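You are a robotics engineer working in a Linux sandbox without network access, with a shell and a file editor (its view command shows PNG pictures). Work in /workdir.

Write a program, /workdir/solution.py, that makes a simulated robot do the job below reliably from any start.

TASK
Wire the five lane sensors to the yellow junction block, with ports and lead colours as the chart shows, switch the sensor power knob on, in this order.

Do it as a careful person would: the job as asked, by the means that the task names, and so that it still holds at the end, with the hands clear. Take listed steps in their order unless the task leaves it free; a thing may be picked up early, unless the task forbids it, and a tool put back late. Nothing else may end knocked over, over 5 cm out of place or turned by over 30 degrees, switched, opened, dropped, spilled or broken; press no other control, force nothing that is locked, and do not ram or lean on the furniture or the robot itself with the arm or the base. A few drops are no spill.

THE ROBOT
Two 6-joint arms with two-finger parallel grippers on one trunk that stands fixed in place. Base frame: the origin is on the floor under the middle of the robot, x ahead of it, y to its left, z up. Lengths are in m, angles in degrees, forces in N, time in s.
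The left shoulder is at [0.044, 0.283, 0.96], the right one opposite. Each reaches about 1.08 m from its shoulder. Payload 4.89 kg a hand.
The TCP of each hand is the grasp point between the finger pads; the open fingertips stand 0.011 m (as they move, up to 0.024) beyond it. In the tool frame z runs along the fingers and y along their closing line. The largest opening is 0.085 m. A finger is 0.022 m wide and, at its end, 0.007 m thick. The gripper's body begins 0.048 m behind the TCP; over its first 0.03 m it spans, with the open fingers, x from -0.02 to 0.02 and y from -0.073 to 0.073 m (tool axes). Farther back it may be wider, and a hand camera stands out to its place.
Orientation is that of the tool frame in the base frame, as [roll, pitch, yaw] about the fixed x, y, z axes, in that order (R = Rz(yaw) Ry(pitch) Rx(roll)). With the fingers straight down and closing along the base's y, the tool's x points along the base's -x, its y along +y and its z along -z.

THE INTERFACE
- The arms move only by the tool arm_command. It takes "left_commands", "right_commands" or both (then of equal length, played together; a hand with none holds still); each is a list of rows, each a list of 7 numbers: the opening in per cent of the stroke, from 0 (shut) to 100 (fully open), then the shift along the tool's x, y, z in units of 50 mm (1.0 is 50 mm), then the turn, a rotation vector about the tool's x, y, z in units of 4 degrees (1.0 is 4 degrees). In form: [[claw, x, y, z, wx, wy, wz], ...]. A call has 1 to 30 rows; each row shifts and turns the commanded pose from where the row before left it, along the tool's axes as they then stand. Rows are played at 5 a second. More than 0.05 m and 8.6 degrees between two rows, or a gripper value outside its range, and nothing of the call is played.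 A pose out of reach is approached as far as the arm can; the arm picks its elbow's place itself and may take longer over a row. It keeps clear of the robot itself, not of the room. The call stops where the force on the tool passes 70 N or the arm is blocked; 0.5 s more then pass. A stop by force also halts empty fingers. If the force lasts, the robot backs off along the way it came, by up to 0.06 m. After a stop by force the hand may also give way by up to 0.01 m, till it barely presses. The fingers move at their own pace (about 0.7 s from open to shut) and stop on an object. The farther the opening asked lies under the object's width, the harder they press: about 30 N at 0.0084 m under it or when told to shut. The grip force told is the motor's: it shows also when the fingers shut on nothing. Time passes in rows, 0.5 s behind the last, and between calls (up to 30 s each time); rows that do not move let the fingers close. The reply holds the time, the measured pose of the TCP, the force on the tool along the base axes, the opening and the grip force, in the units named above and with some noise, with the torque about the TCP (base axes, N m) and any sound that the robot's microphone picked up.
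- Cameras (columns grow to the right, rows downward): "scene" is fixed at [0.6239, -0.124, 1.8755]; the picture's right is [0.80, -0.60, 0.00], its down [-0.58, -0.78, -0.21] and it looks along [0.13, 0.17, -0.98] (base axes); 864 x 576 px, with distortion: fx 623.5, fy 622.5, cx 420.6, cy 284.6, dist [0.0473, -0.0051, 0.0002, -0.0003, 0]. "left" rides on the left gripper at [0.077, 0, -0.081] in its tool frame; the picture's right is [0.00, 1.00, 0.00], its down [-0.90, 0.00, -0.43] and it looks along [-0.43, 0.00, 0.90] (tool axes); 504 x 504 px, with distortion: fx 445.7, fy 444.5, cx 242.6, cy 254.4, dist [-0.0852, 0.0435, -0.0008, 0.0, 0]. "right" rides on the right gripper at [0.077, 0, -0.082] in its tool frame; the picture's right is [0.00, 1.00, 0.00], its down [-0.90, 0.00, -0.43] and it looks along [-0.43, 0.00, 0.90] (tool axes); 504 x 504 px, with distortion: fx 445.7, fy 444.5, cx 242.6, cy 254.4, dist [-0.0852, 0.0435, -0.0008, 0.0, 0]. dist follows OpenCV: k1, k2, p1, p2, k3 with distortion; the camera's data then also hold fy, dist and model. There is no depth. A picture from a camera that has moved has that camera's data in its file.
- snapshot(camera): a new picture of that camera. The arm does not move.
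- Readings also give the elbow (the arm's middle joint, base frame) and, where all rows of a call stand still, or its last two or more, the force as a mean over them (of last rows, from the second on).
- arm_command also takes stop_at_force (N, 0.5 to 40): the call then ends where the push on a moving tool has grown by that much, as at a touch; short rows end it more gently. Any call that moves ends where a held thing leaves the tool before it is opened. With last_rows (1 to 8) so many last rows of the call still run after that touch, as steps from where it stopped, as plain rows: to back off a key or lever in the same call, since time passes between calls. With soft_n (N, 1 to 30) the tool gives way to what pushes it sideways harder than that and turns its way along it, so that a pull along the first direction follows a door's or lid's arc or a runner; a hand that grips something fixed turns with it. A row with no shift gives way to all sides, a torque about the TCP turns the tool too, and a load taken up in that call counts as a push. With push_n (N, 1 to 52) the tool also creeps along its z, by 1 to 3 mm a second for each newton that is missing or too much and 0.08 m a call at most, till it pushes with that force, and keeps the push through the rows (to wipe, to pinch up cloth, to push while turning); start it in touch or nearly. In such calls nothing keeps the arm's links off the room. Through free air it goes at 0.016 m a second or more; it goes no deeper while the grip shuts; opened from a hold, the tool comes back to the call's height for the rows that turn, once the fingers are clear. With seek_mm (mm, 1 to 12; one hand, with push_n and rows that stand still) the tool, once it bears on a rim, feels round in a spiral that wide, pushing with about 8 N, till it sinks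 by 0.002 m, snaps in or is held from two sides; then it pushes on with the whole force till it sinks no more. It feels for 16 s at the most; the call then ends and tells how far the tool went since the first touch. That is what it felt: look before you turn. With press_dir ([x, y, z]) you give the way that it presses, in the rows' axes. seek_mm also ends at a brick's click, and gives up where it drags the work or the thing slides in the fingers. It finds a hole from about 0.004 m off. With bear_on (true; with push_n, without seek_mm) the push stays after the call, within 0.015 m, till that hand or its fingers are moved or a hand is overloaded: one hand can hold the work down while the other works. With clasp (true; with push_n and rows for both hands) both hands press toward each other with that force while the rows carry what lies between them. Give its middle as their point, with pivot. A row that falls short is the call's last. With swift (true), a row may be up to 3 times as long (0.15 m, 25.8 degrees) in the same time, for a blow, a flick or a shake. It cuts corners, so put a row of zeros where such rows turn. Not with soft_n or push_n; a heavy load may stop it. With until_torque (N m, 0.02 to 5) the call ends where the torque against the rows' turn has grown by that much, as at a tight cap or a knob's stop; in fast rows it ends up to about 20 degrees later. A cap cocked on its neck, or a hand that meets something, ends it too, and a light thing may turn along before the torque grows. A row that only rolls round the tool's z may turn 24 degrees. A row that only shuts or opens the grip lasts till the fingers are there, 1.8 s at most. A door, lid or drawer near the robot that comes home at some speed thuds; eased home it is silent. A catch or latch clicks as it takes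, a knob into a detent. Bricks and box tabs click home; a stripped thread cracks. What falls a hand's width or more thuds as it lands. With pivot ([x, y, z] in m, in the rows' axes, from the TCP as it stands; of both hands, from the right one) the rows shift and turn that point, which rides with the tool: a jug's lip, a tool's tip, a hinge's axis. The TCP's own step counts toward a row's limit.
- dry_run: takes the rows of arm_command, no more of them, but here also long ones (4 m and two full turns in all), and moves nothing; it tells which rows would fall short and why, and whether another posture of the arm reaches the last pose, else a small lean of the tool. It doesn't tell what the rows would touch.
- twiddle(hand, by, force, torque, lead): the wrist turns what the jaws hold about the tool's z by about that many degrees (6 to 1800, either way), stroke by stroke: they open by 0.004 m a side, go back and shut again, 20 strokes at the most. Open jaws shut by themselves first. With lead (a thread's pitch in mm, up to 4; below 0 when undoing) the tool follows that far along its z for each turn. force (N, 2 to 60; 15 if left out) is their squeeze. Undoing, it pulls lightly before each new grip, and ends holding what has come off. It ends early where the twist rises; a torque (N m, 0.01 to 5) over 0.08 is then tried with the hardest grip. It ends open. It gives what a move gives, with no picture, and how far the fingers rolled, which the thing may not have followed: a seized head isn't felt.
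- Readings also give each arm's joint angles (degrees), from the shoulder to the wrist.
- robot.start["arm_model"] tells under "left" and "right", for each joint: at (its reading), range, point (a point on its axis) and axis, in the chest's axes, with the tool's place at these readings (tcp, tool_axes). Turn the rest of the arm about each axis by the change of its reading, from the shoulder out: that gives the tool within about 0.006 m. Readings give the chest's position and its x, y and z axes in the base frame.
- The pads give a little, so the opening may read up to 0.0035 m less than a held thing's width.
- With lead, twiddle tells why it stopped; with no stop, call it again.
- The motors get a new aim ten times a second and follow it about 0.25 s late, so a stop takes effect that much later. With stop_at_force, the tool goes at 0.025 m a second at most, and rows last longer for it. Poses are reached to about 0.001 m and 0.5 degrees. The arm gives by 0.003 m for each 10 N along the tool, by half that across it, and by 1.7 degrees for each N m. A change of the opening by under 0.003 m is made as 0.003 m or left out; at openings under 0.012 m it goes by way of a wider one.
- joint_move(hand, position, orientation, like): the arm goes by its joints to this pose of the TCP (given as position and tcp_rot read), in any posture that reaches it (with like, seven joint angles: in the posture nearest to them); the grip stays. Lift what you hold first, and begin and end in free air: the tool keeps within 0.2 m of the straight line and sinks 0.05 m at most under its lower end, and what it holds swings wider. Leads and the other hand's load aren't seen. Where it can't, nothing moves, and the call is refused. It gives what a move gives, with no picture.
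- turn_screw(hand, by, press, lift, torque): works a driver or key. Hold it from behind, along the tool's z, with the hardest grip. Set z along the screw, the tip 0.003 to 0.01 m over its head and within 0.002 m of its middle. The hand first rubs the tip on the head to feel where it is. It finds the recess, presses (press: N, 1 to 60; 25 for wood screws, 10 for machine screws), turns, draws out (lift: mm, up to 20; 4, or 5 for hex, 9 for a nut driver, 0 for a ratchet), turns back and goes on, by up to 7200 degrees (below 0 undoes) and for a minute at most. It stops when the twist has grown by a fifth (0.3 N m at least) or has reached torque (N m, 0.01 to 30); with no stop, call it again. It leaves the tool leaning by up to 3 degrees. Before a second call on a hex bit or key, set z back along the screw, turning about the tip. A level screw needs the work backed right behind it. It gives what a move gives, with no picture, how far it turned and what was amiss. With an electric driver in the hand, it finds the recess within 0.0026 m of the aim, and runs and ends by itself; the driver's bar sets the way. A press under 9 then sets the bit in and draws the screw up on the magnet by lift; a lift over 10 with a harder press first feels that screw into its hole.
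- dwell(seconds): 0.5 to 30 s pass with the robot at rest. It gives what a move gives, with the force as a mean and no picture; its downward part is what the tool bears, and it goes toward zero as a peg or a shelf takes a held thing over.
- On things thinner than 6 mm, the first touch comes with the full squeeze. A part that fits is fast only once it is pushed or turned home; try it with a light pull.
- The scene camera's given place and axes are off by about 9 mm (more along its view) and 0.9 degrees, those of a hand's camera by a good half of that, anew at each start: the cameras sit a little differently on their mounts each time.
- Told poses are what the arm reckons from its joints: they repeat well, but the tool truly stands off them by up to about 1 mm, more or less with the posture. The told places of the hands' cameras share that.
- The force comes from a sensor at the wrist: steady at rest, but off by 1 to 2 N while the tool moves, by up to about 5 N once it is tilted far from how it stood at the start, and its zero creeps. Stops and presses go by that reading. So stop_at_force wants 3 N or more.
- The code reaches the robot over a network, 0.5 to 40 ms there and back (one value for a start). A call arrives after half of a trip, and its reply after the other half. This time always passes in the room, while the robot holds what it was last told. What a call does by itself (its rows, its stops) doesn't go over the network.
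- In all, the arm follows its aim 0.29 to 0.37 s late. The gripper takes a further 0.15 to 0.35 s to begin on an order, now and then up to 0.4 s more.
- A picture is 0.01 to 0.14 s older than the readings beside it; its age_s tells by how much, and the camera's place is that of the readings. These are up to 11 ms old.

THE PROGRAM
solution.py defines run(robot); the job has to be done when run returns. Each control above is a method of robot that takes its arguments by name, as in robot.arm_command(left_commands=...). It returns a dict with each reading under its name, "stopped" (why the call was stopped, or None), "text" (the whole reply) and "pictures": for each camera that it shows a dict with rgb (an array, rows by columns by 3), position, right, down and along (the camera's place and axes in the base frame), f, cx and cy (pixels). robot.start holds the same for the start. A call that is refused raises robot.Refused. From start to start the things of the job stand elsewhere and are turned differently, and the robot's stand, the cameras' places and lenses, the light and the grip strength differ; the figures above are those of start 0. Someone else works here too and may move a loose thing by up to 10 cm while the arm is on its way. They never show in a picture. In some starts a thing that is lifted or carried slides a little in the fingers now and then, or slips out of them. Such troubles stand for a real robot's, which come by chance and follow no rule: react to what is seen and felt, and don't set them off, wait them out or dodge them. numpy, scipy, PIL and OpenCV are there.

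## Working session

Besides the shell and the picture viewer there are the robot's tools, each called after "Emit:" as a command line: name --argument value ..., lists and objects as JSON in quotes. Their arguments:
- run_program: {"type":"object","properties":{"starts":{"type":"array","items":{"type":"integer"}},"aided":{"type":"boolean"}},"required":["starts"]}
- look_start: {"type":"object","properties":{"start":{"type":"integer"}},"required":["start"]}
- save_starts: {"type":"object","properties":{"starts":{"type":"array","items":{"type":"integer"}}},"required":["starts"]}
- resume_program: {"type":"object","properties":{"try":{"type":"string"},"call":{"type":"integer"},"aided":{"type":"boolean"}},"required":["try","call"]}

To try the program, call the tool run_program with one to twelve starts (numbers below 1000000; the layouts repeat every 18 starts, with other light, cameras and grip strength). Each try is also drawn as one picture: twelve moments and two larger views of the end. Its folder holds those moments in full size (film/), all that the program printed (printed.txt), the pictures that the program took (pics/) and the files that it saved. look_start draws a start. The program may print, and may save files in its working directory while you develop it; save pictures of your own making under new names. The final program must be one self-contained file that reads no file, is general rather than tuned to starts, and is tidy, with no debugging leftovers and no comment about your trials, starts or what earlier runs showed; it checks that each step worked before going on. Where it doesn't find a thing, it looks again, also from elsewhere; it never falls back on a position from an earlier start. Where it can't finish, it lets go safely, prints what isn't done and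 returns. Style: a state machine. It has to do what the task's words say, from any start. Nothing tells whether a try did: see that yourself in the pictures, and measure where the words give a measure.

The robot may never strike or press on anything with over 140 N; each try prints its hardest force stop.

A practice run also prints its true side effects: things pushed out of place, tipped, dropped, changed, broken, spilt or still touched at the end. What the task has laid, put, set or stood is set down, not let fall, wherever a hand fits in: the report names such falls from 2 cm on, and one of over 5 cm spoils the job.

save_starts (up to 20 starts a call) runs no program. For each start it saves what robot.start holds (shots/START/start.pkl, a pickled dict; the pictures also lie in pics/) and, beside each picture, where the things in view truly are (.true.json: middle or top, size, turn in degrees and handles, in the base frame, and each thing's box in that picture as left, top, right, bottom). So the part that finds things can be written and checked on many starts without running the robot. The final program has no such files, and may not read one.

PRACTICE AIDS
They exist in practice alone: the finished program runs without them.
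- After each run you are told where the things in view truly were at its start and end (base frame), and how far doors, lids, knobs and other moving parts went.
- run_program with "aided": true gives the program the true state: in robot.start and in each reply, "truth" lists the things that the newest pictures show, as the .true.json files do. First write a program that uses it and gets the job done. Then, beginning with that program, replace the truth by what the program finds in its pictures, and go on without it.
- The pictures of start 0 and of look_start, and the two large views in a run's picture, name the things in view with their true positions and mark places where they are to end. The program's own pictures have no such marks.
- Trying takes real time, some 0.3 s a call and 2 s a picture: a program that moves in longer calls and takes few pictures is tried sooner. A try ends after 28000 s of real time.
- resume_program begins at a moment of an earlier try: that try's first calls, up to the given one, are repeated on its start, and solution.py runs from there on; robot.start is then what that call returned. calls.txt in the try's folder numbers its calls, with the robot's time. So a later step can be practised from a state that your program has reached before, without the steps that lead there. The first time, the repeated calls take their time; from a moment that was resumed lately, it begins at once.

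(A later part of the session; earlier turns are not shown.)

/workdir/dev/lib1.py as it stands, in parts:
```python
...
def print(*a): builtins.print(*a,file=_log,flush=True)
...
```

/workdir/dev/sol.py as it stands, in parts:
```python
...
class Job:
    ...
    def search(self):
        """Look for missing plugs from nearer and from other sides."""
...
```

View /workdir/runs/007_start12/film.png

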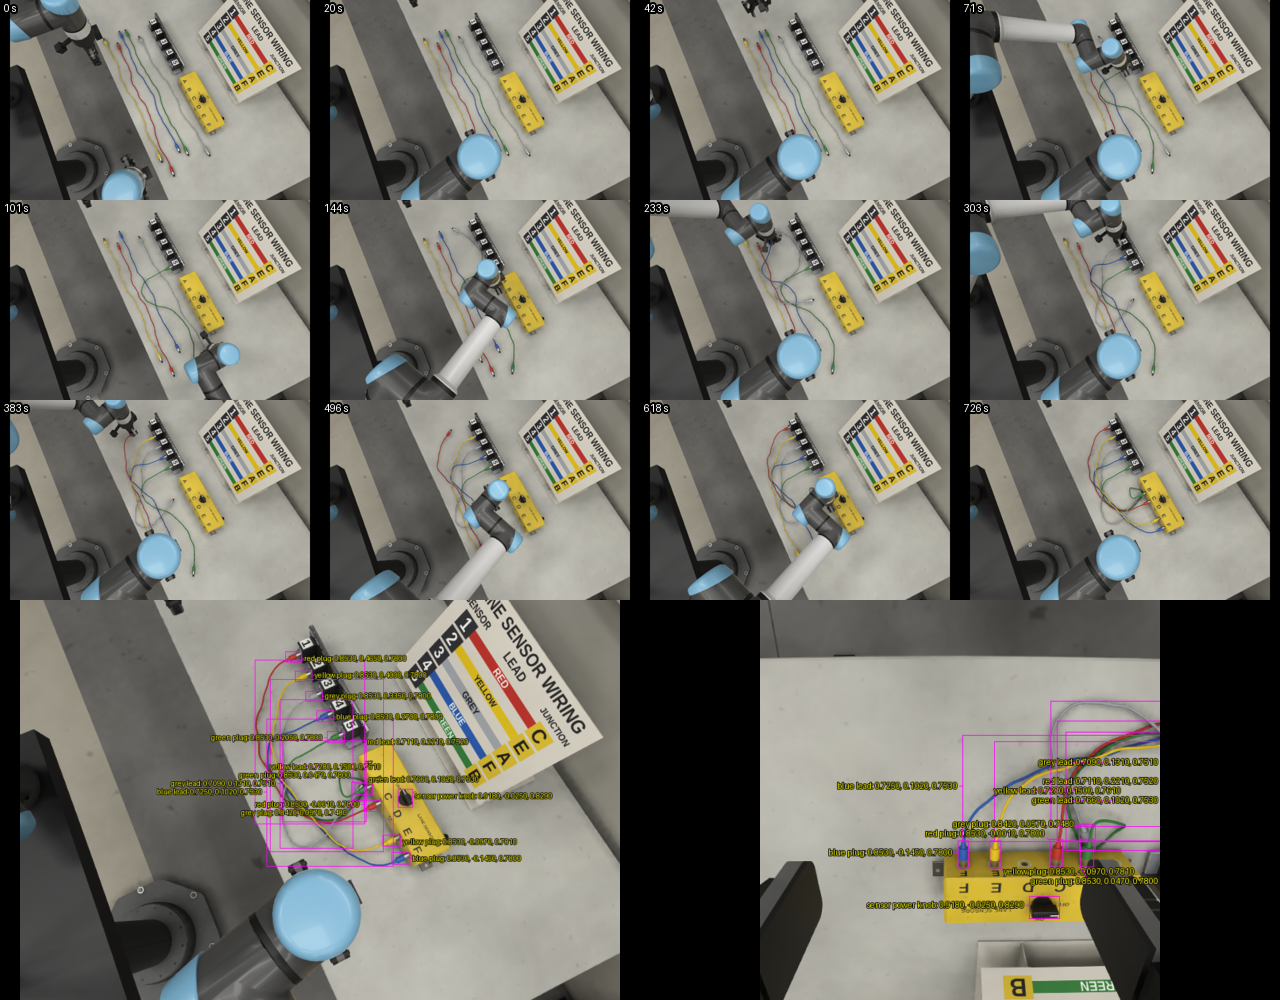

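```bash
cd /workdir; cat > dev/seq.py <<'E'
import sys,re,glob
ab={'EXAMINE':'E','PINCH':'p','CARRY':'c','INSERT':'i','INSPECT':'','LAY_DOWN':'LAY','DRAW_CLEAR':'DRAW','RESEAT':'RESEAT','VERIFY':' VERIFY','SEARCH':' SEARCH','SWITCH_ON':' K','GIVE_UP':' GIVEUP'}
for d in sorted(glob.glob(f'runs/{sys.argv[1]}_*'),key=lambda s:int(re.findall(r'start(\d+)',s)[0])):
    out='';L=open(d+'/log.txt').read().split('\n')
    for l in L:
        m=re.match(r'(\d+) == (\w+) (\w+ (\w) h)?',l)
        if m:
            s=m[2]
            if s=='EXAMINE': out+=f' {m[4]}:'
            elif s in ab: out+=ab[s] if len(ab[s])<2 or ab[s][0]==' ' else '.'+ab[s]
        elif 'pop' in l: out+='!POP'
        elif 'descend False' in l: out+='!d'
        elif 'grip 0.0' in l:
            g=float(re.search(r'gap ([\d.-]+)',l)[1])
            if not 0.0135<g<0.016 and 'K' not in out: out+=f'(g{g*1000:.1f})'
        elif 'hold False' in l: out+='!lost'
        elif 'go failed' in l: out+='!g'
        elif 'MISSING' in l: out+=' ?'+''.join(re.findall(r"'(\w)'",l.split('MISSING')[1]))
        elif 'Error' in l: out+=' '+l
    print(d[5:],L[-2][:20],'|',out)
E
python dev/seq.py 007; grep -v "pic p\|option\|CHOOSE\|SURVEY" runs/007_start12/log.txt | sed -n '/EXAMINE grey A/,$p' | grep -v loose | cut -c1-200 | awk '/EXAMINE/{p=($0~/grey A/)} p' | head -90
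```

```text
007_start0 862 END cpu 25 |  5:pci B:pci 4:pci A:p(g0.0) C:pci 3:pci 2:pci E:pci F:pci.RESEAT.RESEAT.RESEAT.RESEAT.RESEAT 1:pci A:pci.LAY A:pci VERIFY K K
007_start12 726 END cpu 30 |  5:pci A:pci.LAY 4:pci 3:pci 2:pci A: 1:pci.LAY!g A: B:pci!g!g 1:pci C:pci E:pci F:pci A: A: A: A: A: A: A: A: A: GIVEUP
007_start16 741 END cpu 27 |  A:pci.LAY!g 5:pci B:pci 3:pci 4:pci A:pci E:pci 2:pci F:pci C:pci 1:pci VERIFY K K
88 == EXAMINE grey A h0 call 48
93   above <grey [ 834.4 -249.5  747.2] y-86 p-0 s0.79> err [-0.6  0.5  0.2]
93   pinch plan A 0.0 ([ 834.3 -247.2  742.3] y-86 l8 r0) along -19.8 depth 4.9 y -0.0 lean 8 crowd 0
93 == PINCH grey A h0 call 50
97   raised <grey [ 834.5 -250.1  745.5] y-87 p-3 s0.82> err [-0.5 -0.1 -1.5]
97   pinch plan A 0.5 ([ 834.3 -246.9  740.7] y-87 l-3 r0) along -20.5 depth 5.0 y -0.0 lean 0 crowd 0
102   descend True [ 0.2  0.2 -0.2] [-0.1, 0.1, 0.6]
104     grip 0.0 gap 0.0148 f 26.9 [0.2, 0.0, 0.4]
104 == CARRY grey A h0 call 56
123   hold True gap 0.0148 | was along -20.7 depth 5.2 y 0.0 lean -0 | seen along -21.1 depth 2.9 y -0.5 lean 12 s0.89 SLID err [ 0.8  1.6 -4.9]
123 == INSERT grey A h0 call 60
144     ! right ([841.5  97.2 782.5] y0 l12 r-0) F [-7.3, 1.8, -1.3] gap 0.0148 None 
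148   hold True gap 0.0148 | was along -21.1 depth 2.9 y -0.5 lean 12 | seen along -21.7 depth 2.5 y -1.1 lean 11 s0.94  err [ 2.  -0.6 -4.6]
169     ! right ([841.4 102.4 781.1] y0 l12 r0) F [-6.1, 0.0, -2.8] gap 0.0148 None 
172   hold True gap 0.0148 | was along -21.1 depth 2.9 y -0.5 lean 12 | seen along -21.6 depth 2.1 y -0.6 lean 13 s0.94  err [ 2.6 -0.7 -4.7]
193     ! right ([845.  95. 764.] y-0 l9 r-0) F [-1.1, 0.3, -0.1] gap 0.0148 None stopped in row 8 (right hand): it sank and bears again, or is held from two sides; the commanded pose is now t
197   hold True gap 0.0148 | was along -21.1 depth 2.9 y -0.5 lean 12 | seen along -21.0 depth 3.1 y -0.1 lean 11 s0.94  err [ 2.2 -0.7 -4.7]
197 == LAY_DOWN grey A h1 call 72
197   clearing ([780.7  96.9 744.2] y-0 l12 r0) -> ([780.7  56.9 744.2] y-25 l12 r0)
358 == EXAMINE grey A h1 call 140
358   above None 
460 == EXAMINE grey A h2 call 172
460   above None 
717 == EXAMINE grey A h3 call 284
717   above None 
717 == EXAMINE grey A h4 call 286
717   above None 
717 == EXAMINE grey A h5 call 288
717   above None 
717 == EXAMINE grey A h6 call 290
717   above None 
717 == EXAMINE grey A h7 call 292
717   above None 
717 == EXAMINE grey A h8 call 294
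717   above None 
717 == EXAMINE grey A h9 call 296
717   above None 
717 == EXAMINE grey A h10 call 298
717   above None 
717 == EXAMINE grey A h11 call 300
717   above None 
717 == GIVE_UP grey A h12 call 302
717 == PARK  call 302
726 END cpu 30
```

```bash
cd /workdir; grep -v "option\|CHOOSE\|SURVEY\|loose" runs/007_start0/log.txt | cut -c1-190 | awk '/EXAMINE/{p=($0~/blue F/)} p' | sed -n '9,60p'; for s in 0 12 16; do grep -h "hold " runs/007_start$s/log.txt | cut -c1-150; done; python - <<'E'
import pickle,glob
for f in sorted(glob.glob('runs/007_start12/*carry*'))[:3]:
    d=pickle.load(open(f,'rb')); print(f,d['pose'],[t for t in d['truth'] if 'plug' in t['name'] and t['centre'][2]>0.785])
E
```

```text
439   descend True [ 0.7 -0.5 -0.1] [1.1, 0.5, -0.3]
441     grip 0.0 gap 0.0147 f 29.5 [1.1, 0.3, 0.0]
441 == CARRY blue F h0 call 190
447     pic p063_carry_right
447   hold True gap 0.0147 | was along -19.4 depth 4.9 y 0.0 lean 8 | seen along -20.7 depth 4.7 y 0.0 lean 13 s0.96 SLID err [ 0.4 -0.3 -1.3]
447 == INSERT blue F h0 call 192
459     ! right ([ 846.8 -195.3  772.1] y0 l7 r-0) F [0.5, 1.6, -0.4] gap 0.0147 None stopped in row 8 (right hand): it sank and bears again, or is held from two sides; the commanded pose is
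463 == INSPECT blue F h0 call 196
465     pic p064_inspect_right
465   out blue F 4.1
465 == RESEAT blue F h0 call 198
465     pic p065_reseat_right
471   descend True [ 0.   0.1 -0.1] [1.6, -0.1, 0.0]
473     grip 0.0 gap 0.0147 f 29.5 [1.1, 0.0, -0.3]
490     ! right ([ 845.7 -196.   776.4] y0 l11 r-4) F [-7.4, 6.3, -1.2] gap 0.0147 None 
495 == INSPECT blue F h0 call 206
497     pic p066_inspect_right
497   out blue F 4.3
497 == RESEAT blue F h0 call 208
497     pic p067_reseat_right
503   descend True [ 0.8 -0.5 -0.4] [1.1, 0.8, 0.1]
505     grip 0.0 gap 0.0147 f 30.2 [0.7, 0.3, 0.3]
514     ! right ([ 846.1 -196.5  777.7] y3 l9 r-1) F [0.7, 1.2, -0.9] gap 0.0147 None stopped in row 8 (right hand): it sank and bears again, or is held from two sides; the commanded pose is
518 == INSPECT blue F h0 call 216
520     pic p068_inspect_right
520   out blue F 4.4
520 == RESEAT blue F h0 call 218
520     pic p069_reseat_right
526   descend True [-0.  -0.5  0. ] [1.1, 0.2, 0.3]
528     grip 0.0 gap 0.0147 f 29.7 [1.3, 1.1, 0.5]
545     ! right ([ 845.4 -195.9  780.7] y1 l11 r-2) F [-8.3, 8.0, 3.9] gap 0.0147 None 
551 == INSPECT blue F h0 call 227
553     pic p070_inspect_right
553   out blue F 5.1
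553 == RESEAT blue F h0 call 229
553     pic p071_reseat_right
560   descend True [0.5 0.5 0.5] [1.0, -0.2, -0.2]
562     grip 0.0 gap 0.0151 f 29.6 [1.1, -2.6, 0.0]
579     ! right ([ 846.6 -195.9  776.9] y1 l11 r-3) F [-6.1, 5.8, -1.6] gap 0.0147 None 
584 == INSPECT blue F h0 call 238
586     pic p072_inspect_right
586   out blue F 4.3
586 == RESEAT blue F h0 call 240
586     pic p073_reseat_right
593   descend True [ 0.6  0.9 -0.3] [0.9, -0.1, 0.2]
595     grip 0.0 gap 0.0151 f 29.7 [-1.6, -2.5, 0.1]
607     ! right ([ 850. -195.  777.] y-1 l8 r-2) F [-0.8, 0.3, -0.6] gap 0.0147 snap stopped in row 8 (right hand): it sank and bears again, or is held from two sides; the commanded pose is 
611 == INSPECT blue F h0 call 248
613     pic p074_inspect_right
613   out blue F -1.0
617     pic p075_survey_left
617     pic p076_survey_right
64   hold True gap 0.0151 | was along -20.4 depth 5.3 y 0.0 lean 8 | seen along -21.3 depth 3.7 y 0.7 lean 11 s0.96 SLID err [ 2.1  0.4 -1.2]
121   hold True gap 0.0147 | was along -19.8 depth 2.7 y 0.0 lean 8 | seen along -21.1 depth 2.7 y 0.1 lean 12 s0.93  err [ 0.  -0.3 -2.3]
169   hold True gap 0.0151 | was along -19.7 depth 5.1 y 0.0 lean 8 | seen along -20.1 depth 3.8 y 0.8 lean 11 s0.95 SLID err [ 1.   1.1 -0.8]
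245   hold True gap 0.0147 | was along -20.3 depth 4.9 y 0.0 lean -0 | seen along -22.1 depth 3.5 y 0.2 lean 2 s0.96 SLID err [ 1.4 -0.7 -2.7]
294   hold True gap 0.0151 | was along -19.6 depth 4.8 y 0.0 lean 8 | seen along -20.5 depth 2.6 y 1.8 lean 11 s0.90 SLID err [ 2.2  1.7 -1.8]
356   hold True gap 0.0151 | was along -19.6 depth 5.0 y 0.0 lean 8 | seen along -20.2 depth 3.3 y 1.1 lean 13 s0.96 SLID err [ 1.4  1.1 -1. ]
403   hold True gap 0.0147 | was along -20.2 depth 4.8 y 0.0 lean -0 | seen along -22.3 depth 3.6 y 0.1 lean 2 s0.95 SLID err [ 1.7 -0.4 -2.8]
447   hold True gap 0.0147 | was along -19.4 depth 4.9 y 0.0 lean 8 | seen along -20.7 depth 4.7 y 0.0 lean 13 s0.96 SLID err [ 0.4 -0.3 -1.3]
642   hold True gap 0.0147 | was along -20.0 depth 5.5 y 0.0 lean 8 | seen along -20.6 depth 4.0 y 1.2 lean 13 s0.96 SLID err [ 1.3  1.4 -1.4]
698   hold True gap 0.0147 | was along -20.2 depth 3.5 y 0.0 lean 0 | seen along -22.4 depth 2.0 y -0.1 lean 5 s0.89 SLID err [ 2.5  0.5 -4.6]
719   hold True gap 0.0147 | was along -22.4 depth 2.0 y -0.1 lean 5 | seen along -21.1 depth 2.3 y 0.3 lean 4 s0.95  err [ 3.6 -0.4 -4.5]
739   hold True gap 0.0147 | was along -22.4 depth 2.0 y -0.1 lean 5 | seen along -19.6 depth 2.6 y 0.2 lean 2 s0.94 SLID err [ 2.1 -0.4 -3.6]
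754   hold True gap 0.0147 | was along -19.6 depth 2.6 y 0.2 lean 2 | seen along -20.2 depth 1.6 y -0.4 lean 4 s0.93  err [ 2.1  0.7 -3.9]
788   hold True gap 0.0147 | was along -20.6 depth 5.0 y 0.0 lean 8 | seen along -20.2 depth 4.3 y 0.5 lean 5 s0.89  err [ 1.   0.2 -0. ]
68   hold True gap 0.0148 | was along -20.4 depth 5.1 y 0.0 lean 8 | seen along -22.6 depth 4.4 y -1.1 lean 13 s0.96 SLID err [ 1.7 -1.1 -1.5]
123   hold True gap 0.0148 | was along -20.7 depth 5.2 y 0.0 lean -0 | seen along -21.1 depth 2.9 y -0.5 lean 12 s0.89 SLID err [ 0.8  1.6 -4.9]
148   hold True gap 0.0148 | was along -21.1 depth 2.9 y -0.5 lean 12 | seen along -21.7 depth 2.5 y -1.1 lean 11 s0.94  err [ 2.  -0.6 -4.6]
172   hold True gap 0.0148 | was along -21.1 depth 2.9 y -0.5 lean 12 | seen along -21.6 depth 2.1 y -0.6 lean 13 s0.94  err [ 2.6 -0.7 -4.7]
197   hold True gap 0.0148 | was along -21.1 depth 2.9 y -0.5 lean 12 | seen along -21.0 depth 3.1 y -0.1 lean 11 s0.94  err [ 2.2 -0.7 -4.7]
241   hold True gap 0.0148 | was along -19.8 depth 5.2 y 0.0 lean 8 | seen along -21.3 depth 5.3 y -0.6 lean 13 s0.96 SLID err [ 1.4 -1.1 -1.3]
292   hold True gap 0.0152 | was along -19.6 depth 4.9 y 0.0 lean 8 | seen along -21.2 depth 4.8 y -1.5 lean 8 s0.93  err [-0.5 -0.3 -0.1]
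336   hold True gap 0.0148 | was along -20.1 depth 5.4 y 0.0 lean 8 | seen along -21.9 depth 5.1 y -1.0 lean 13 s0.96 SLID err [ 1.4 -0.7 -0.8]
384   hold True gap 0.0148 | was along -19.5 depth 4.9 y 0.0 lean 8 | seen along -21.4 depth 4.2 y -0.9 lean 14 s0.96 SLID err [ 1.5 -1.  -1.9]
400   hold True gap 0.0148 | was along -21.4 depth 4.2 y -0.9 lean 14 | seen along -22.2 depth 4.0 y -0.9 lean 13 s0.96  err [ 1.  -1.1 -1.2]
424   hold True gap 0.0148 | was along -21.4 depth 4.2 y -0.9 lean 14 | seen along -21.8 depth 3.0 y -1.2 lean 9 s0.95  err [ 2.6 -0.7 -1.3]
446   hold True gap 0.0148 | was along -21.4 depth 4.2 y -0.9 lean 14 | seen along -21.7 depth 3.4 y -0.9 lean 9 s0.95  err [ 2.8 -1.5 -2.1]
496   hold True gap 0.0148 | was along -20.5 depth 4.6 y 0.0 lean 0 | seen along -22.6 depth 4.3 y 0.1 lean 3 s0.96  err [-1.   1.  -2.8]
506   hold True gap 0.0148 | was along -20.5 depth 4.6 y 0.0 lean 0 | seen along -21.8 depth 4.8 y 0.2 lean 2 s0.91  err [-1.   0.2 -2.4]
511   hold True gap 0.0148 | was along -20.5 depth 4.6 y 0.0 lean 0 | seen along -22.9 depth 4.1 y 0.1 lean 3 s0.96 SLID err [ 1.5  0.3 -3.2]
550   hold True gap 0.0148 | was along -20.1 depth 5.1 y 0.0 lean 8 | seen along -21.6 depth 4.3 y -0.8 lean 13 s0.96 SLID err [ 1.5 -1.5 -1.4]
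608   hold True gap 0.0148 | was along -19.8 depth 5.0 y 0.0 lean 8 | seen along -20.8 depth 4.3 y -0.1 lean 13 s0.96 SLID err [ 0.2  0.6 -1.1]
654   hold True gap 0.0148 | was along -19.6 depth 4.4 y 0.0 lean 8 | seen along -21.0 depth 4.1 y 0.1 lean 10 s0.95  err [-1.   0.9 -1.5]
695   hold True gap 0.0148 | was along -19.6 depth 5.3 y 0.0 lean 8 | seen along -20.7 depth 4.6 y -0.1 lean 13 s0.96 SLID err [ 0.7 -0.5 -2.3]
73   hold True gap 0.0147 | was along -19.7 depth 4.7 y 0.0 lean 8 | seen along -21.0 depth 3.7 y 1.3 lean 8 s0.92 SLID err [ 0.6  1.9 -2.7]
98   hold True gap 0.0147 | was along -21.0 depth 3.7 y 1.3 lean 8 | seen along -19.8 depth 4.2 y 0.8 lean 3 s0.91 SLID err [ 1.3  1.4 -1.8]
123   hold True gap 0.0147 | was along -19.8 depth 4.2 y 0.8 lean 3 | seen along -19.9 depth 3.5 y 0.9 lean 4 s0.90  err [ 0.8  1.  -2.4]
148   hold True gap 0.0147 | was along -19.8 depth 4.2 y 0.8 lean 3 | seen along -20.3 depth 2.7 y 0.7 lean 5 s0.93  err [ 1.6  1.9 -3.6]
193   hold True gap 0.0147 | was along -20.3 depth 2.6 y 0.0 lean -0 | seen along -21.3 depth 1.6 y 0.4 lean 5 s0.96 SLID err [ 1.3  0.3 -2.4]
252   hold True gap 0.0147 | was along -20.6 depth 4.5 y 0.0 lean -0 | seen along -20.0 depth 5.7 y -0.1 lean 2 s0.94  err [-1.1  0.1 -1.1]
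296   hold True gap 0.0147 | was along -20.2 depth 4.5 y 0.0 lean 8 | seen along -21.2 depth 1.7 y 1.9 lean 18 s0.90 SLID err [ 0.8  2.4 -3.2]
321   hold True gap 0.0147 | was along -21.2 depth 1.7 y 1.9 lean 18 | seen along -20.9 depth 2.8 y 1.3 lean 15 s0.55  err [ 2.4  1.8 -3.3]
345   hold True gap 0.0147 | was along -21.2 depth 1.7 y 1.9 lean 18 | seen along -21.3 depth 3.4 y 1.2 lean 16 s0.51  err [ 2.3  2.  -3.7]
394   hold True gap 0.0147 | was along -19.6 depth 5.5 y 0.0 lean 8 | seen along -19.7 depth 4.7 y 0.7 lean 12 s0.96  err [-0.3 -0.4 -0.3]
436   hold True gap 0.0147 | was along -21.0 depth 5.1 y 0.0 lean 0 | seen along -21.9 depth 4.0 y 1.5 lean -0 s0.90 SLID err [ 1.3  2.4 -2.9]
486   hold True gap 0.0147 | was along -20.7 depth 5.3 y 0.0 lean 8 | seen along -21.8 depth 5.3 y 0.2 lean 12 s0.98  err [-0.7  0.2 -0.7]
530   hold True gap 0.015 | was along -19.7 depth 5.1 y 0.0 lean 8 | seen along -19.9 depth 4.3 y 0.6 lean 13 s0.97 SLID err [ 1.   0.2 -1.6]
578   hold True gap 0.0147 | was along -20.0 depth 4.8 y 0.0 lean 8 | seen along -20.6 depth 4.2 y 0.3 lean 12 s0.96  err [-1.2  0.3 -0.5]
625   hold True gap 0.015 | was along -20.6 depth 4.7 y 0.0 lean 8 | seen along -21.7 depth 4.9 y 0.1 lean 13 s0.96  err [-1.2  0.5 -1.4]
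668   hold True gap 0.0147 | was along -20.6 depth 5.3 y 0.0 lean 8 | seen along -20.7 depth 4.5 y 0.5 lean 13 s0.97 SLID err [ 1.   0.7 -0.9]
runs/007_start12/p017_carry_left.pkl (array([0.78120972, 0.20398552, 0.78943858]), np.float64(0.027834731054955646), np.float64(8.000048108032573), np.float64(0.1980536059579154)) [{'name': 'green plug', 'centre': [0.785, 0.204, 0.795], 'size': [0.015, 0.015, 0.055], 'yaw': 75.0, 'tilt': 91, 'foot_top_z': [0.787, 0.803]}]
runs/007_start12/p023_carry_right.pkl (array([0.78074425, 0.09695702, 0.78931621]), np.float64(0.05919078353978599), np.float64(-0.10800643710942143), np.float64(22.199964387229837)) [{'name': 'grey plug', 'centre': [0.784, 0.094, 0.796], 'size': [0.015, 0.015, 0.055], 'yaw': -98.0, 'tilt': 93, 'foot_top_z': [0.785, 0.807]}]
runs/007_start12/p031_carry_left.pkl (array([0.78108239, 0.26853401, 0.78762124]), np.float64(0.14019621636564294), np.float64(7.700104284809074), np.float64(0.2972949355274701)) [{'name': 'blue plug', 'centre': [0.784, 0.269, 0.794], 'size': [0.015, 0.015, 0.055], 'yaw': -38.0, 'tilt': 91, 'foot_top_z': [0.785, 0.802]}]
```

```bash
cd /workdir && ls dev dev/src runs && wc -l dev/src/* && cat dev/src/10_base.py dev/src/20_view.py
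```

```text
dev:
ba0.py
ba1.py
build.sh
c1.py
c2.py
e1.py
e2.py
e3.py
e4.py
g1.py
lib0.py
lib1.py
m0.png
m1.png
m2.png
mont.py
mount_003_start0_left.npy
mount_003_start0_right.npy
mount_003_start8_left.npy
mount_003_start8_right.npy
o.png
o2.png
seq.py
show.py
sol.py
src
t1.py
t2.py
t2b.py
t3.py
t4.py
t5.py
tab.py
tl.py

dev/src:
10_base.py
20_view.py
30_chart.py
40_sight.py
50_arm.py
60_plan.py
70_job.py
90_dev.py

runs:
002_start0
003_start0
003_start8
004_start0
005_start0
005_start11
005_start16
007_start0
007_start12
007_start16
  214 dev/src/10_base.py
  193 dev/src/20_view.py
   90 dev/src/30_chart.py
  231 dev/src/40_sight.py
  109 dev/src/50_arm.py
  144 dev/src/60_plan.py
  525 dev/src/70_job.py
   71 dev/src/90_dev.py
 1577 total
"""Wire the five lane sensors to the junction block as the chart shows, then switch the power on.

Both hand cameras are calibrated on the port rings and the chart is read. Then, plug by plug, the
bench is surveyed, a plug is chosen, pinched, carried to its port, pressed home and inspected. A
plug that the fingers can't get at is first drawn clear by its lead. The knob is turned last.
Lengths are in metres, angles in degrees, forces in newtons.
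"""

import itertools
import re
from collections import Counter
from dataclasses import dataclass, replace
from enum import Enum, auto
from functools import cached_property

import cv2
import numpy as np
from scipy.optimize import least_squares, linear_sum_assignment
from scipy.spatial.transform import Rotation

UP = np.array([0.0, 0.0, 1.0])
COLOURS = ("red", "yellow", "green", "blue", "grey")
HUES = {"red": 0.0, "yellow": 50.0, "green": 128.0, "blue": 220.0}
SATURATIONS = {"red": 0.48, "yellow": 0.58, "green": 0.3, "blue": 0.42}
LETTERS = "ABCDEF"
DIGITS = "12345"

# A plug along its axis, from the front face of its nut towards the tip.
TIP_END, NUT_BACK, BODY_BACK, RELIEF_BACK = 0.010, -0.012, -0.0325, -0.045
TIP_RADIUS, BODY_RADIUS, CORD_RADIUS = 0.004, 0.0075, 0.0022
RELIEF_RADII = (0.0044, 0.003)

# How far a plug may be from a guess: along itself, aside, upwards, in yaw and in pitch.
LYING = np.array([0.01, 0.01, 0.0001, 20.0, 0.5])
ANYHOW = np.array([0.01, 0.01, 0.005, 20.0, 8.0])
GRIPPED = np.array([0.004, 0.002, 0.004, 3.0, 10.0])
SOCKETED = np.array([0.01, 0.001, 0.0002, 1.0, 0.5])
FIXED = np.array([0.0002, 0.0002, 0.0002, 0.3, 0.3])
LEAST_SCORE = 0.45

# The fixtures. Boxes are (front, back, half length, top), from the middle of the row of ports
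# inwards and from the bench upwards.
PORT_HEIGHT = 0.040
RING_RADII = (0.0084, 0.0105)
BLOCK_BOXES = ((0.0, 0.080, 0.146, 0.077), (0.024, 0.056, 0.168, 0.004), (0.030, 0.066, 0.018, 0.102))
RAIL_BOXES = ((0.0, 0.036, 0.146, 0.077), (-0.010, 0.052, 0.166, 0.007), (0.036, 0.052, 0.166, 0.096))
KNOB_DEPTH, KNOB_TOP = 0.048, 0.101

# The gripper, with its fingers nearly shut.
STROKE = 0.085
TIP_REACH = 0.0245
PAD_HALF_WIDTH, PAD_CORNER, PAD_THICKNESS = 0.011, 0.008, 0.007
CAMERA_PLACE = np.array([0.077, 0.0, -0.081 - TIP_REACH])
CAMERA_TILT = 25.5
STILL = [[0.0] * 6]

# How the hands work.
PLUG_OPENING, LEAD_OPENING = 0.0215, 0.014
FIRM_DEPTH = 0.002
HARDEST_GRIP = 16.0
HOVER = 0.05
TRAVEL_HEIGHT = 0.135
CARRY_HEIGHT, CARRY_DISTANCE = 0.055, 0.09
HOME = 0.0025


# ---------------------------------------------------------------------------------- geometry

def unit(vector):
    return vector / np.maximum(np.linalg.norm(vector, axis=-1, keepdims=True), 1e-12)


def wrap(angle):
    return (angle + 180.0) % 360.0 - 180.0


def heading(yaw, pitch=0.0):
    """The unit vector of a compass direction, raised by pitch."""
    yaw, pitch = np.broadcast_arrays(np.radians(yaw), np.radians(pitch))
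    return np.stack([np.cos(yaw) * np.cos(pitch), np.sin(yaw) * np.cos(pitch), np.sin(pitch)], -1)


def bearing(vector):
    return np.degrees(np.arctan2(vector[..., 1], vector[..., 0]))


def grid(*axes):
    return np.stack(np.meshgrid(*axes, indexing="ij"), -1).reshape(-1, len(axes))


def distance_to_segment(points, start, end):
    along = np.clip((points - start) @ (end - start) / np.sum((end - start) ** 2), 0.0, 1.0)
    return np.linalg.norm(points - start - along[..., None] * (end - start), axis=-1)


@dataclass(frozen=True, eq=False)
class Pose:
    """A hand, by the point between its fingertips. It faces along yaw with its camera behind it,
    leans its fingers forwards by lean and is rolled to its right by roll."""

    point: np.ndarray
    yaw: float = 0.0
    lean: float = 0.0
    roll: float = 0.0

    @cached_property
    def axes(self):
        turn = Rotation.from_euler("ZXY", [self.yaw, self.roll, -self.lean], degrees=True)
        return turn.as_matrix() * [-1.0, 1.0, -1.0]

    @property
    def tcp(self):
        return self.point - TIP_REACH * self.axes[:, 2]

    def shifted(self, offset):
        return replace(self, point=self.point + offset)

    def to_base(self, points):
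        return self.point + points @ self.axes.T

    def towards(self, other, share):
        pairs = zip((self.point, self.yaw, self.lean, self.roll), (other.point, other.yaw, other.lean, other.roll))
        return Pose(*(a + (b - a) * share for a, b in pairs))

    @staticmethod
    def looking_at(target, distance, yaw=0.0, lean=0.0, roll=0.0, above_middle=0.0):
        """The pose whose camera has the target that far off, so many degrees above its middle."""
        hand = Pose(np.zeros(3), yaw, lean, roll)
        tilt = np.radians(CAMERA_TILT - above_middle)
        sight = np.array([-np.sin(tilt), 0.0, np.cos(tilt)])
        return hand.shifted(target - hand.to_base(CAMERA_PLACE + distance * sight))


@dataclass(eq=False)
class Plug:
    """A plug, by the middle of its nut's front face and the direction of its tip."""

    colour: str
    front: np.ndarray
    axis: np.ndarray
    score: float = 0.0

    def at(self, along):
        return self.front + np.multiply.outer(along, self.axis)

    @property
    def middle(self):
        return self.at((NUT_BACK + BODY_BACK) / 2)

    @property
    def yaw(self):
        return float(bearing(self.axis))

    def distance(self, points):
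        return distance_to_segment(points, self.at(BODY_BACK + 0.002), self.at(0.0)) - BODY_RADIUS


@dataclass(frozen=True, eq=False)
class Fixture:
    """The block or the sensor rail, by the middle of its row of ports and their inward direction."""

    names: str
    pitch: float
    boxes: tuple
    middle: np.ndarray
    yaw: float

    @property
    def axes(self):
        return np.column_stack([heading(self.yaw), heading(self.yaw + 90.0), UP])

    @property
    def ports(self):
        count = len(self.names)
        return self.middle + np.outer(((count - 1) / 2 - np.arange(count)) * self.pitch, self.axes[:, 1])

    def port(self, name):
        return self.ports[self.names.index(name)]

    def to_base(self, points):
        return self.middle - PORT_HEIGHT * UP + points @ self.axes.T

    def to_local(self, points):
        return (points - self.middle + PORT_HEIGHT * UP) @ self.axes

    def corners(self, box):
        front, back, half, top = box
        return self.to_base(grid([front, back], [-half, half], [0.0, top]))

    def distance(self, points):
        local = self.to_local(points)
        gaps = []
        for front, back, half, top in self.boxes:
            outside = np.maximum([front, -half, -1.0] - local, local - [back, half, top])
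            gaps.append(np.linalg.norm(np.maximum(outside, 0.0), axis=-1) + np.minimum(outside.max(-1), 0.0))
        return np.min(gaps, axis=0)


def finger_sections(gap, side):
    """Cross-sections of one finger and its links, from the fingertips' middle in tool axes."""
    drawn_back = 2.5 * (gap - 0.012) ** 2
    sections = []
    for back in (0.0, 0.006, 0.012, 0.02, 0.03, 0.04, 0.05, 0.06, 0.075, 0.092):
        outer = min(gap / 2 + max(PAD_THICKNESS + 0.0005, 0.006 + 0.52 * back), 0.075)
        half = PAD_CORNER if back == 0.0 else PAD_HALF_WIDTH if back < 0.025 else 0.015
        sections.append(grid([-half, 0.0, half], side * np.array([gap / 2, outer]), [-back - drawn_back]))
    return np.array(sections)


def hand_points(gap):
    camera = CAMERA_PLACE + grid([-0.022, 0.022], [-0.022, 0.022], [0.012])
    return np.vstack([*finger_sections(gap, 1), *finger_sections(gap, -1), camera])


# ---------------------------------------------------------------------------------- pictures

class View:
    """A picture with its camera. mount corrects the told place: a turn and a shift, in its own axes."""

    def __init__(self, picture, mount=np.zeros(6)):
        told = Rotation.from_matrix(np.column_stack([picture[key] for key in ("right", "down", "along")]))
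        self.picture = picture
        self.rgb = picture["rgb"]
        self.axes = (told * Rotation.from_rotvec(mount[:3])).as_matrix()
        self.origin = np.asarray(picture["position"]) + told.apply(mount[3:])
        self.focal = np.array([picture["f"], picture.get("fy", picture["f"])])
        self.centre = np.array([picture["cx"], picture["cy"]])
        self.dist = np.asarray(picture.get("dist", np.zeros(5)), float)

    def depth(self, points):
        return (points - self.origin) @ self.axes[:, 2]

    def project(self, points):
        local = (points - self.origin) @ self.axes
        depth = np.maximum(local[..., 2], 1e-3)
        x, y = local[..., 0] / depth, local[..., 1] / depth
        k1, k2, p1, p2, k3 = self.dist
        r2 = np.minimum(x * x + y * y, 1.5)
        radial = 1.0 + r2 * (k1 + r2 * (k2 + r2 * k3))
        u = x * radial + 2 * p1 * x * y + p2 * (r2 + 2 * x * x)
        v = y * radial + 2 * p2 * x * y + p1 * (r2 + 2 * y * y)
        return np.stack([u, v], -1) * self.focal + self.centre

    def rays(self, pixels):
        matrix = np.array([[self.focal[0], 0, self.centre[0]], [0, self.focal[1], self.centre[1]], [0, 0, 1]])
        flat = cv2.undistortPoints(np.asarray(pixels, float).reshape(-1, 1, 2), matrix, self.dist)[:, 0]
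        return np.column_stack([flat, np.ones(len(flat))]) @ self.axes.T

    def on_plane(self, pixels, point, normal):
        rays = self.rays(pixels)
        return self.origin + rays * (((point - self.origin) @ normal) / (rays @ normal))[:, None]

    def sample(self, image, points):
        return sample(image, self.project(points))

    def paint(self, mask, points, value):
        """Fill the outline that the points have in this picture."""
        pixels = np.clip(self.project(points), -4000, 4000)
        cv2.fillConvexPoly(mask, cv2.convexHull(np.round(pixels).astype(np.int32)), value)


def sample(image, pixels):
    """The image's values at pixels (..., 2); zero outside it."""
    flat = np.clip(pixels.reshape(-1, 2), -9999, 9999).astype(np.float32)
    padded = np.pad(flat, ((0, -len(flat) % 512), (0, 0))).reshape(-1, 512, 2)
    values = cv2.remap(image, padded, None, cv2.INTER_LINEAR, borderMode=cv2.BORDER_CONSTANT)
    return values.reshape(-1, *image.shape[2:])[:len(flat)].reshape(pixels.shape[:-1] + image.shape[2:])


def blur(image, sigma):
    return cv2.GaussianBlur(image.astype(np.float32), (0, 0), sigma)


def ramp(values, low, high):
    return np.clip((values - low) / (high - low), 0.0, 1.0).astype(np.float32)


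def disc(radius):
    return cv2.getStructuringElement(cv2.MORPH_ELLIPSE, (2 * radius + 1, 2 * radius + 1))


def peaks(image, radius, least):
    """Rows and columns of the local maxima, the highest first."""
    found = np.argwhere((image >= cv2.dilate(image, disc(radius))) & (image > least))
    return found[np.argsort(-image[found[:, 0], found[:, 1]])]


def white_balanced(rgb, neutral=None):
    """The picture scaled so that its neutral pixels, by default the pale ones, come out as 1."""
    smooth = blur(rgb, 0.7)
    level = smooth.mean(2)
    pale = (np.ptp(smooth, axis=2) < 0.35 * smooth.max(2))
    if neutral is not None and np.count_nonzero(pale & neutral) > 2000:
        pale &= neutral
    pale &= level >= 0.7 * np.percentile(level[pale], 80)
    return smooth / np.median(smooth[pale], axis=0)


def hue_maps(balanced):
    """For each strong colour, how much each pixel is of it, from 0 to 1."""
    hue = cv2.cvtColor(balanced, cv2.COLOR_RGB2HSV)[..., 0]
    saturation = np.ptp(balanced, axis=2) / (balanced.max(2) + 0.12)
    nearest = np.argmin([np.abs(wrap(hue - wanted)) for wanted in HUES.values()], axis=0)
    return {colour: ramp(saturation, 0.35 * full, full) * (nearest == index)
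            for index, (colour, full) in enumerate(SATURATIONS.items())}


def blobs(mask, least_area):
    contours, _ = cv2.findContours(mask.astype(np.uint8), cv2.RETR_EXTERNAL, cv2.CHAIN_APPROX_NONE)
    return sorted((c[:, 0] for c in contours if cv2.contourArea(c) >= least_area), key=cv2.contourArea, reverse=True)


# ---------------------------------------------------------------------------------- the fixtures

def block_candidates(view):
    """Rough poses of the junction block, from yellow patches that have the outline of its box."""
    yellow = cv2.morphologyEx((hue_maps(white_balanced(view.rgb))["yellow"] > 0.9).astype(np.uint8),
                              cv2.MORPH_OPEN, disc(4))
    directions = heading(np.arange(0.0, 360.0, 15.0))[:, :2]
    found = []
    for outline in blobs(yellow, 1500)[:5]:
        extent = (outline @ directions.T).max(0)

        def block(guess):
            return Fixture(LETTERS, 0.048, BLOCK_BOXES, guess[:3], guess[3] * 100.0)

        def misfit(guess):
            return (view.project(block(guess).corners(BLOCK_BOXES[0])) @ directions.T).max(0) - extent

        size = np.ptp(outline @ directions.T, axis=0).max()
        start = view.origin + view.rays(outline.mean(0))[0] * 2 * BLOCK_BOXES[0][2] * view.focal[0] / size
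        fit = least_squares(misfit, [*start, 0.0], x_scale=0.01)
        error = np.sqrt(np.mean(fit.fun ** 2)) / size
        if error < 0.03 and np.linalg.norm(fit.x[:2]) < 1.2 and abs(fit.x[3]) < 0.6:
            found.append((error, block(fit.x)))
    return [fixture for _, fixture in sorted(found, key=lambda item: item[0])]


def find_rings(view, fixture, spare):
    """The middles of the port rings, as points in the plane of the fixture's face."""
    step = 0.0005
    half = fixture.boxes[0][2] + spare
    across, upwards = np.arange(-half, half, step), np.arange(-spare - 0.016, spare + 0.016, step)
    points = fixture.middle + upwards[:, None, None] * UP + across[None, :, None] * fixture.axes[:, 1]
    face = view.sample(view.rgb[..., 2].astype(np.float32), points)
    inside = view.sample(np.ones(view.rgb.shape[:2], np.float32), points)
    size = 25
    radius = np.hypot(*np.mgrid[-size:size + 1, -size:size + 1]) * step
    ring = blur((radius > RING_RADII[0]) & (radius < RING_RADII[1]), 1.0)
    match = cv2.matchTemplate(face, ring, cv2.TM_CCOEFF_NORMED)
    match *= cv2.erode(inside, disc(size - 2))[size:-size, size:-size] > 0.99
    rings = []
    for row, column in peaks(match, 20, 0.45):
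        if 0 < row < match.shape[0] - 1 and 0 < column < match.shape[1] - 1:
            shift = [(a - c) / (2 * (a - 2 * b + c) - 1e-9)
                     for a, b, c in (match[row, column - 1:column + 2], match[row - 1:row + 2, column])]
            rings.append(points[row + size, column + size] + step * (shift[0] * fixture.axes[:, 1] + shift[1] * UP))
    return np.array(rings).reshape(-1, 3)


def match_rings(view, fixture):
    """The fixture placed by its whole row of rings in one picture, or None."""
    count = len(fixture.names)
    for nearer in (1.0, 0.92, 1.08, 0.85, 1.16):
        guess = replace(fixture, middle=view.origin + (fixture.middle - view.origin) * nearer)
        rings = find_rings(view, guess, 0.07)[:12]
        rings = rings[np.argsort(-rings @ guess.axes[:, 1])]
        for first, last in itertools.combinations(rings, 2):
            row = np.linspace(first, last, count)
            gaps = np.linalg.norm(row[:, None] - rings, axis=2)
            scale = fixture.pitch * (count - 1) / np.linalg.norm(last - first)
            if abs(scale - 1.0) < 0.1 and gaps.min(1).max() < 0.005:
                seen = view.project(rings[gaps.argmin(1)])
                return adjust(guess, [(view.picture, np.arange(count), seen)], None)[0]
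    return None


def sight_rings(view, fixture):
    """A picture, the ports whose rings it shows, and their pixels."""
    rings = find_rings(view, fixture, 0.016)
    pairs = {}
    for ring in rings:
        gaps = np.linalg.norm(fixture.ports - ring, axis=1)
        if gaps.min() < 0.014:
            pairs.setdefault(int(gaps.argmin()), view.project(ring))
    return view.picture, np.array(list(pairs), int), np.array(list(pairs.values())).reshape(-1, 2)


def adjust(fixture, sightings, mount):
    """The fixture and, unless it is None, the camera's mount that best explain the sightings,
    and the typical error that is left, in pixels."""
    spread = np.array([0.01] * 3 + [0.006] * 3)

    def unpack(values):
        return replace(fixture, middle=values[:3], yaw=values[3] * 100.0), np.resize(np.append(values[4:], np.zeros(6)), 6)

    def misfit(values):
        placed, camera = unpack(values)
        errors = [(View(picture, camera).project(placed.ports[ports]) - pixels).ravel()
                  for picture, ports, pixels in sightings]
        return np.concatenate(errors + [0.5 * camera / spread])

    start = [*fixture.middle, fixture.yaw / 100.0, *(() if mount is None else mount)]
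    fit = least_squares(misfit, start, x_scale=0.001, loss="soft_l1", f_scale=0.7)
    return *unpack(fit.x), float(np.median(np.abs(fit.fun[:-6])))
```

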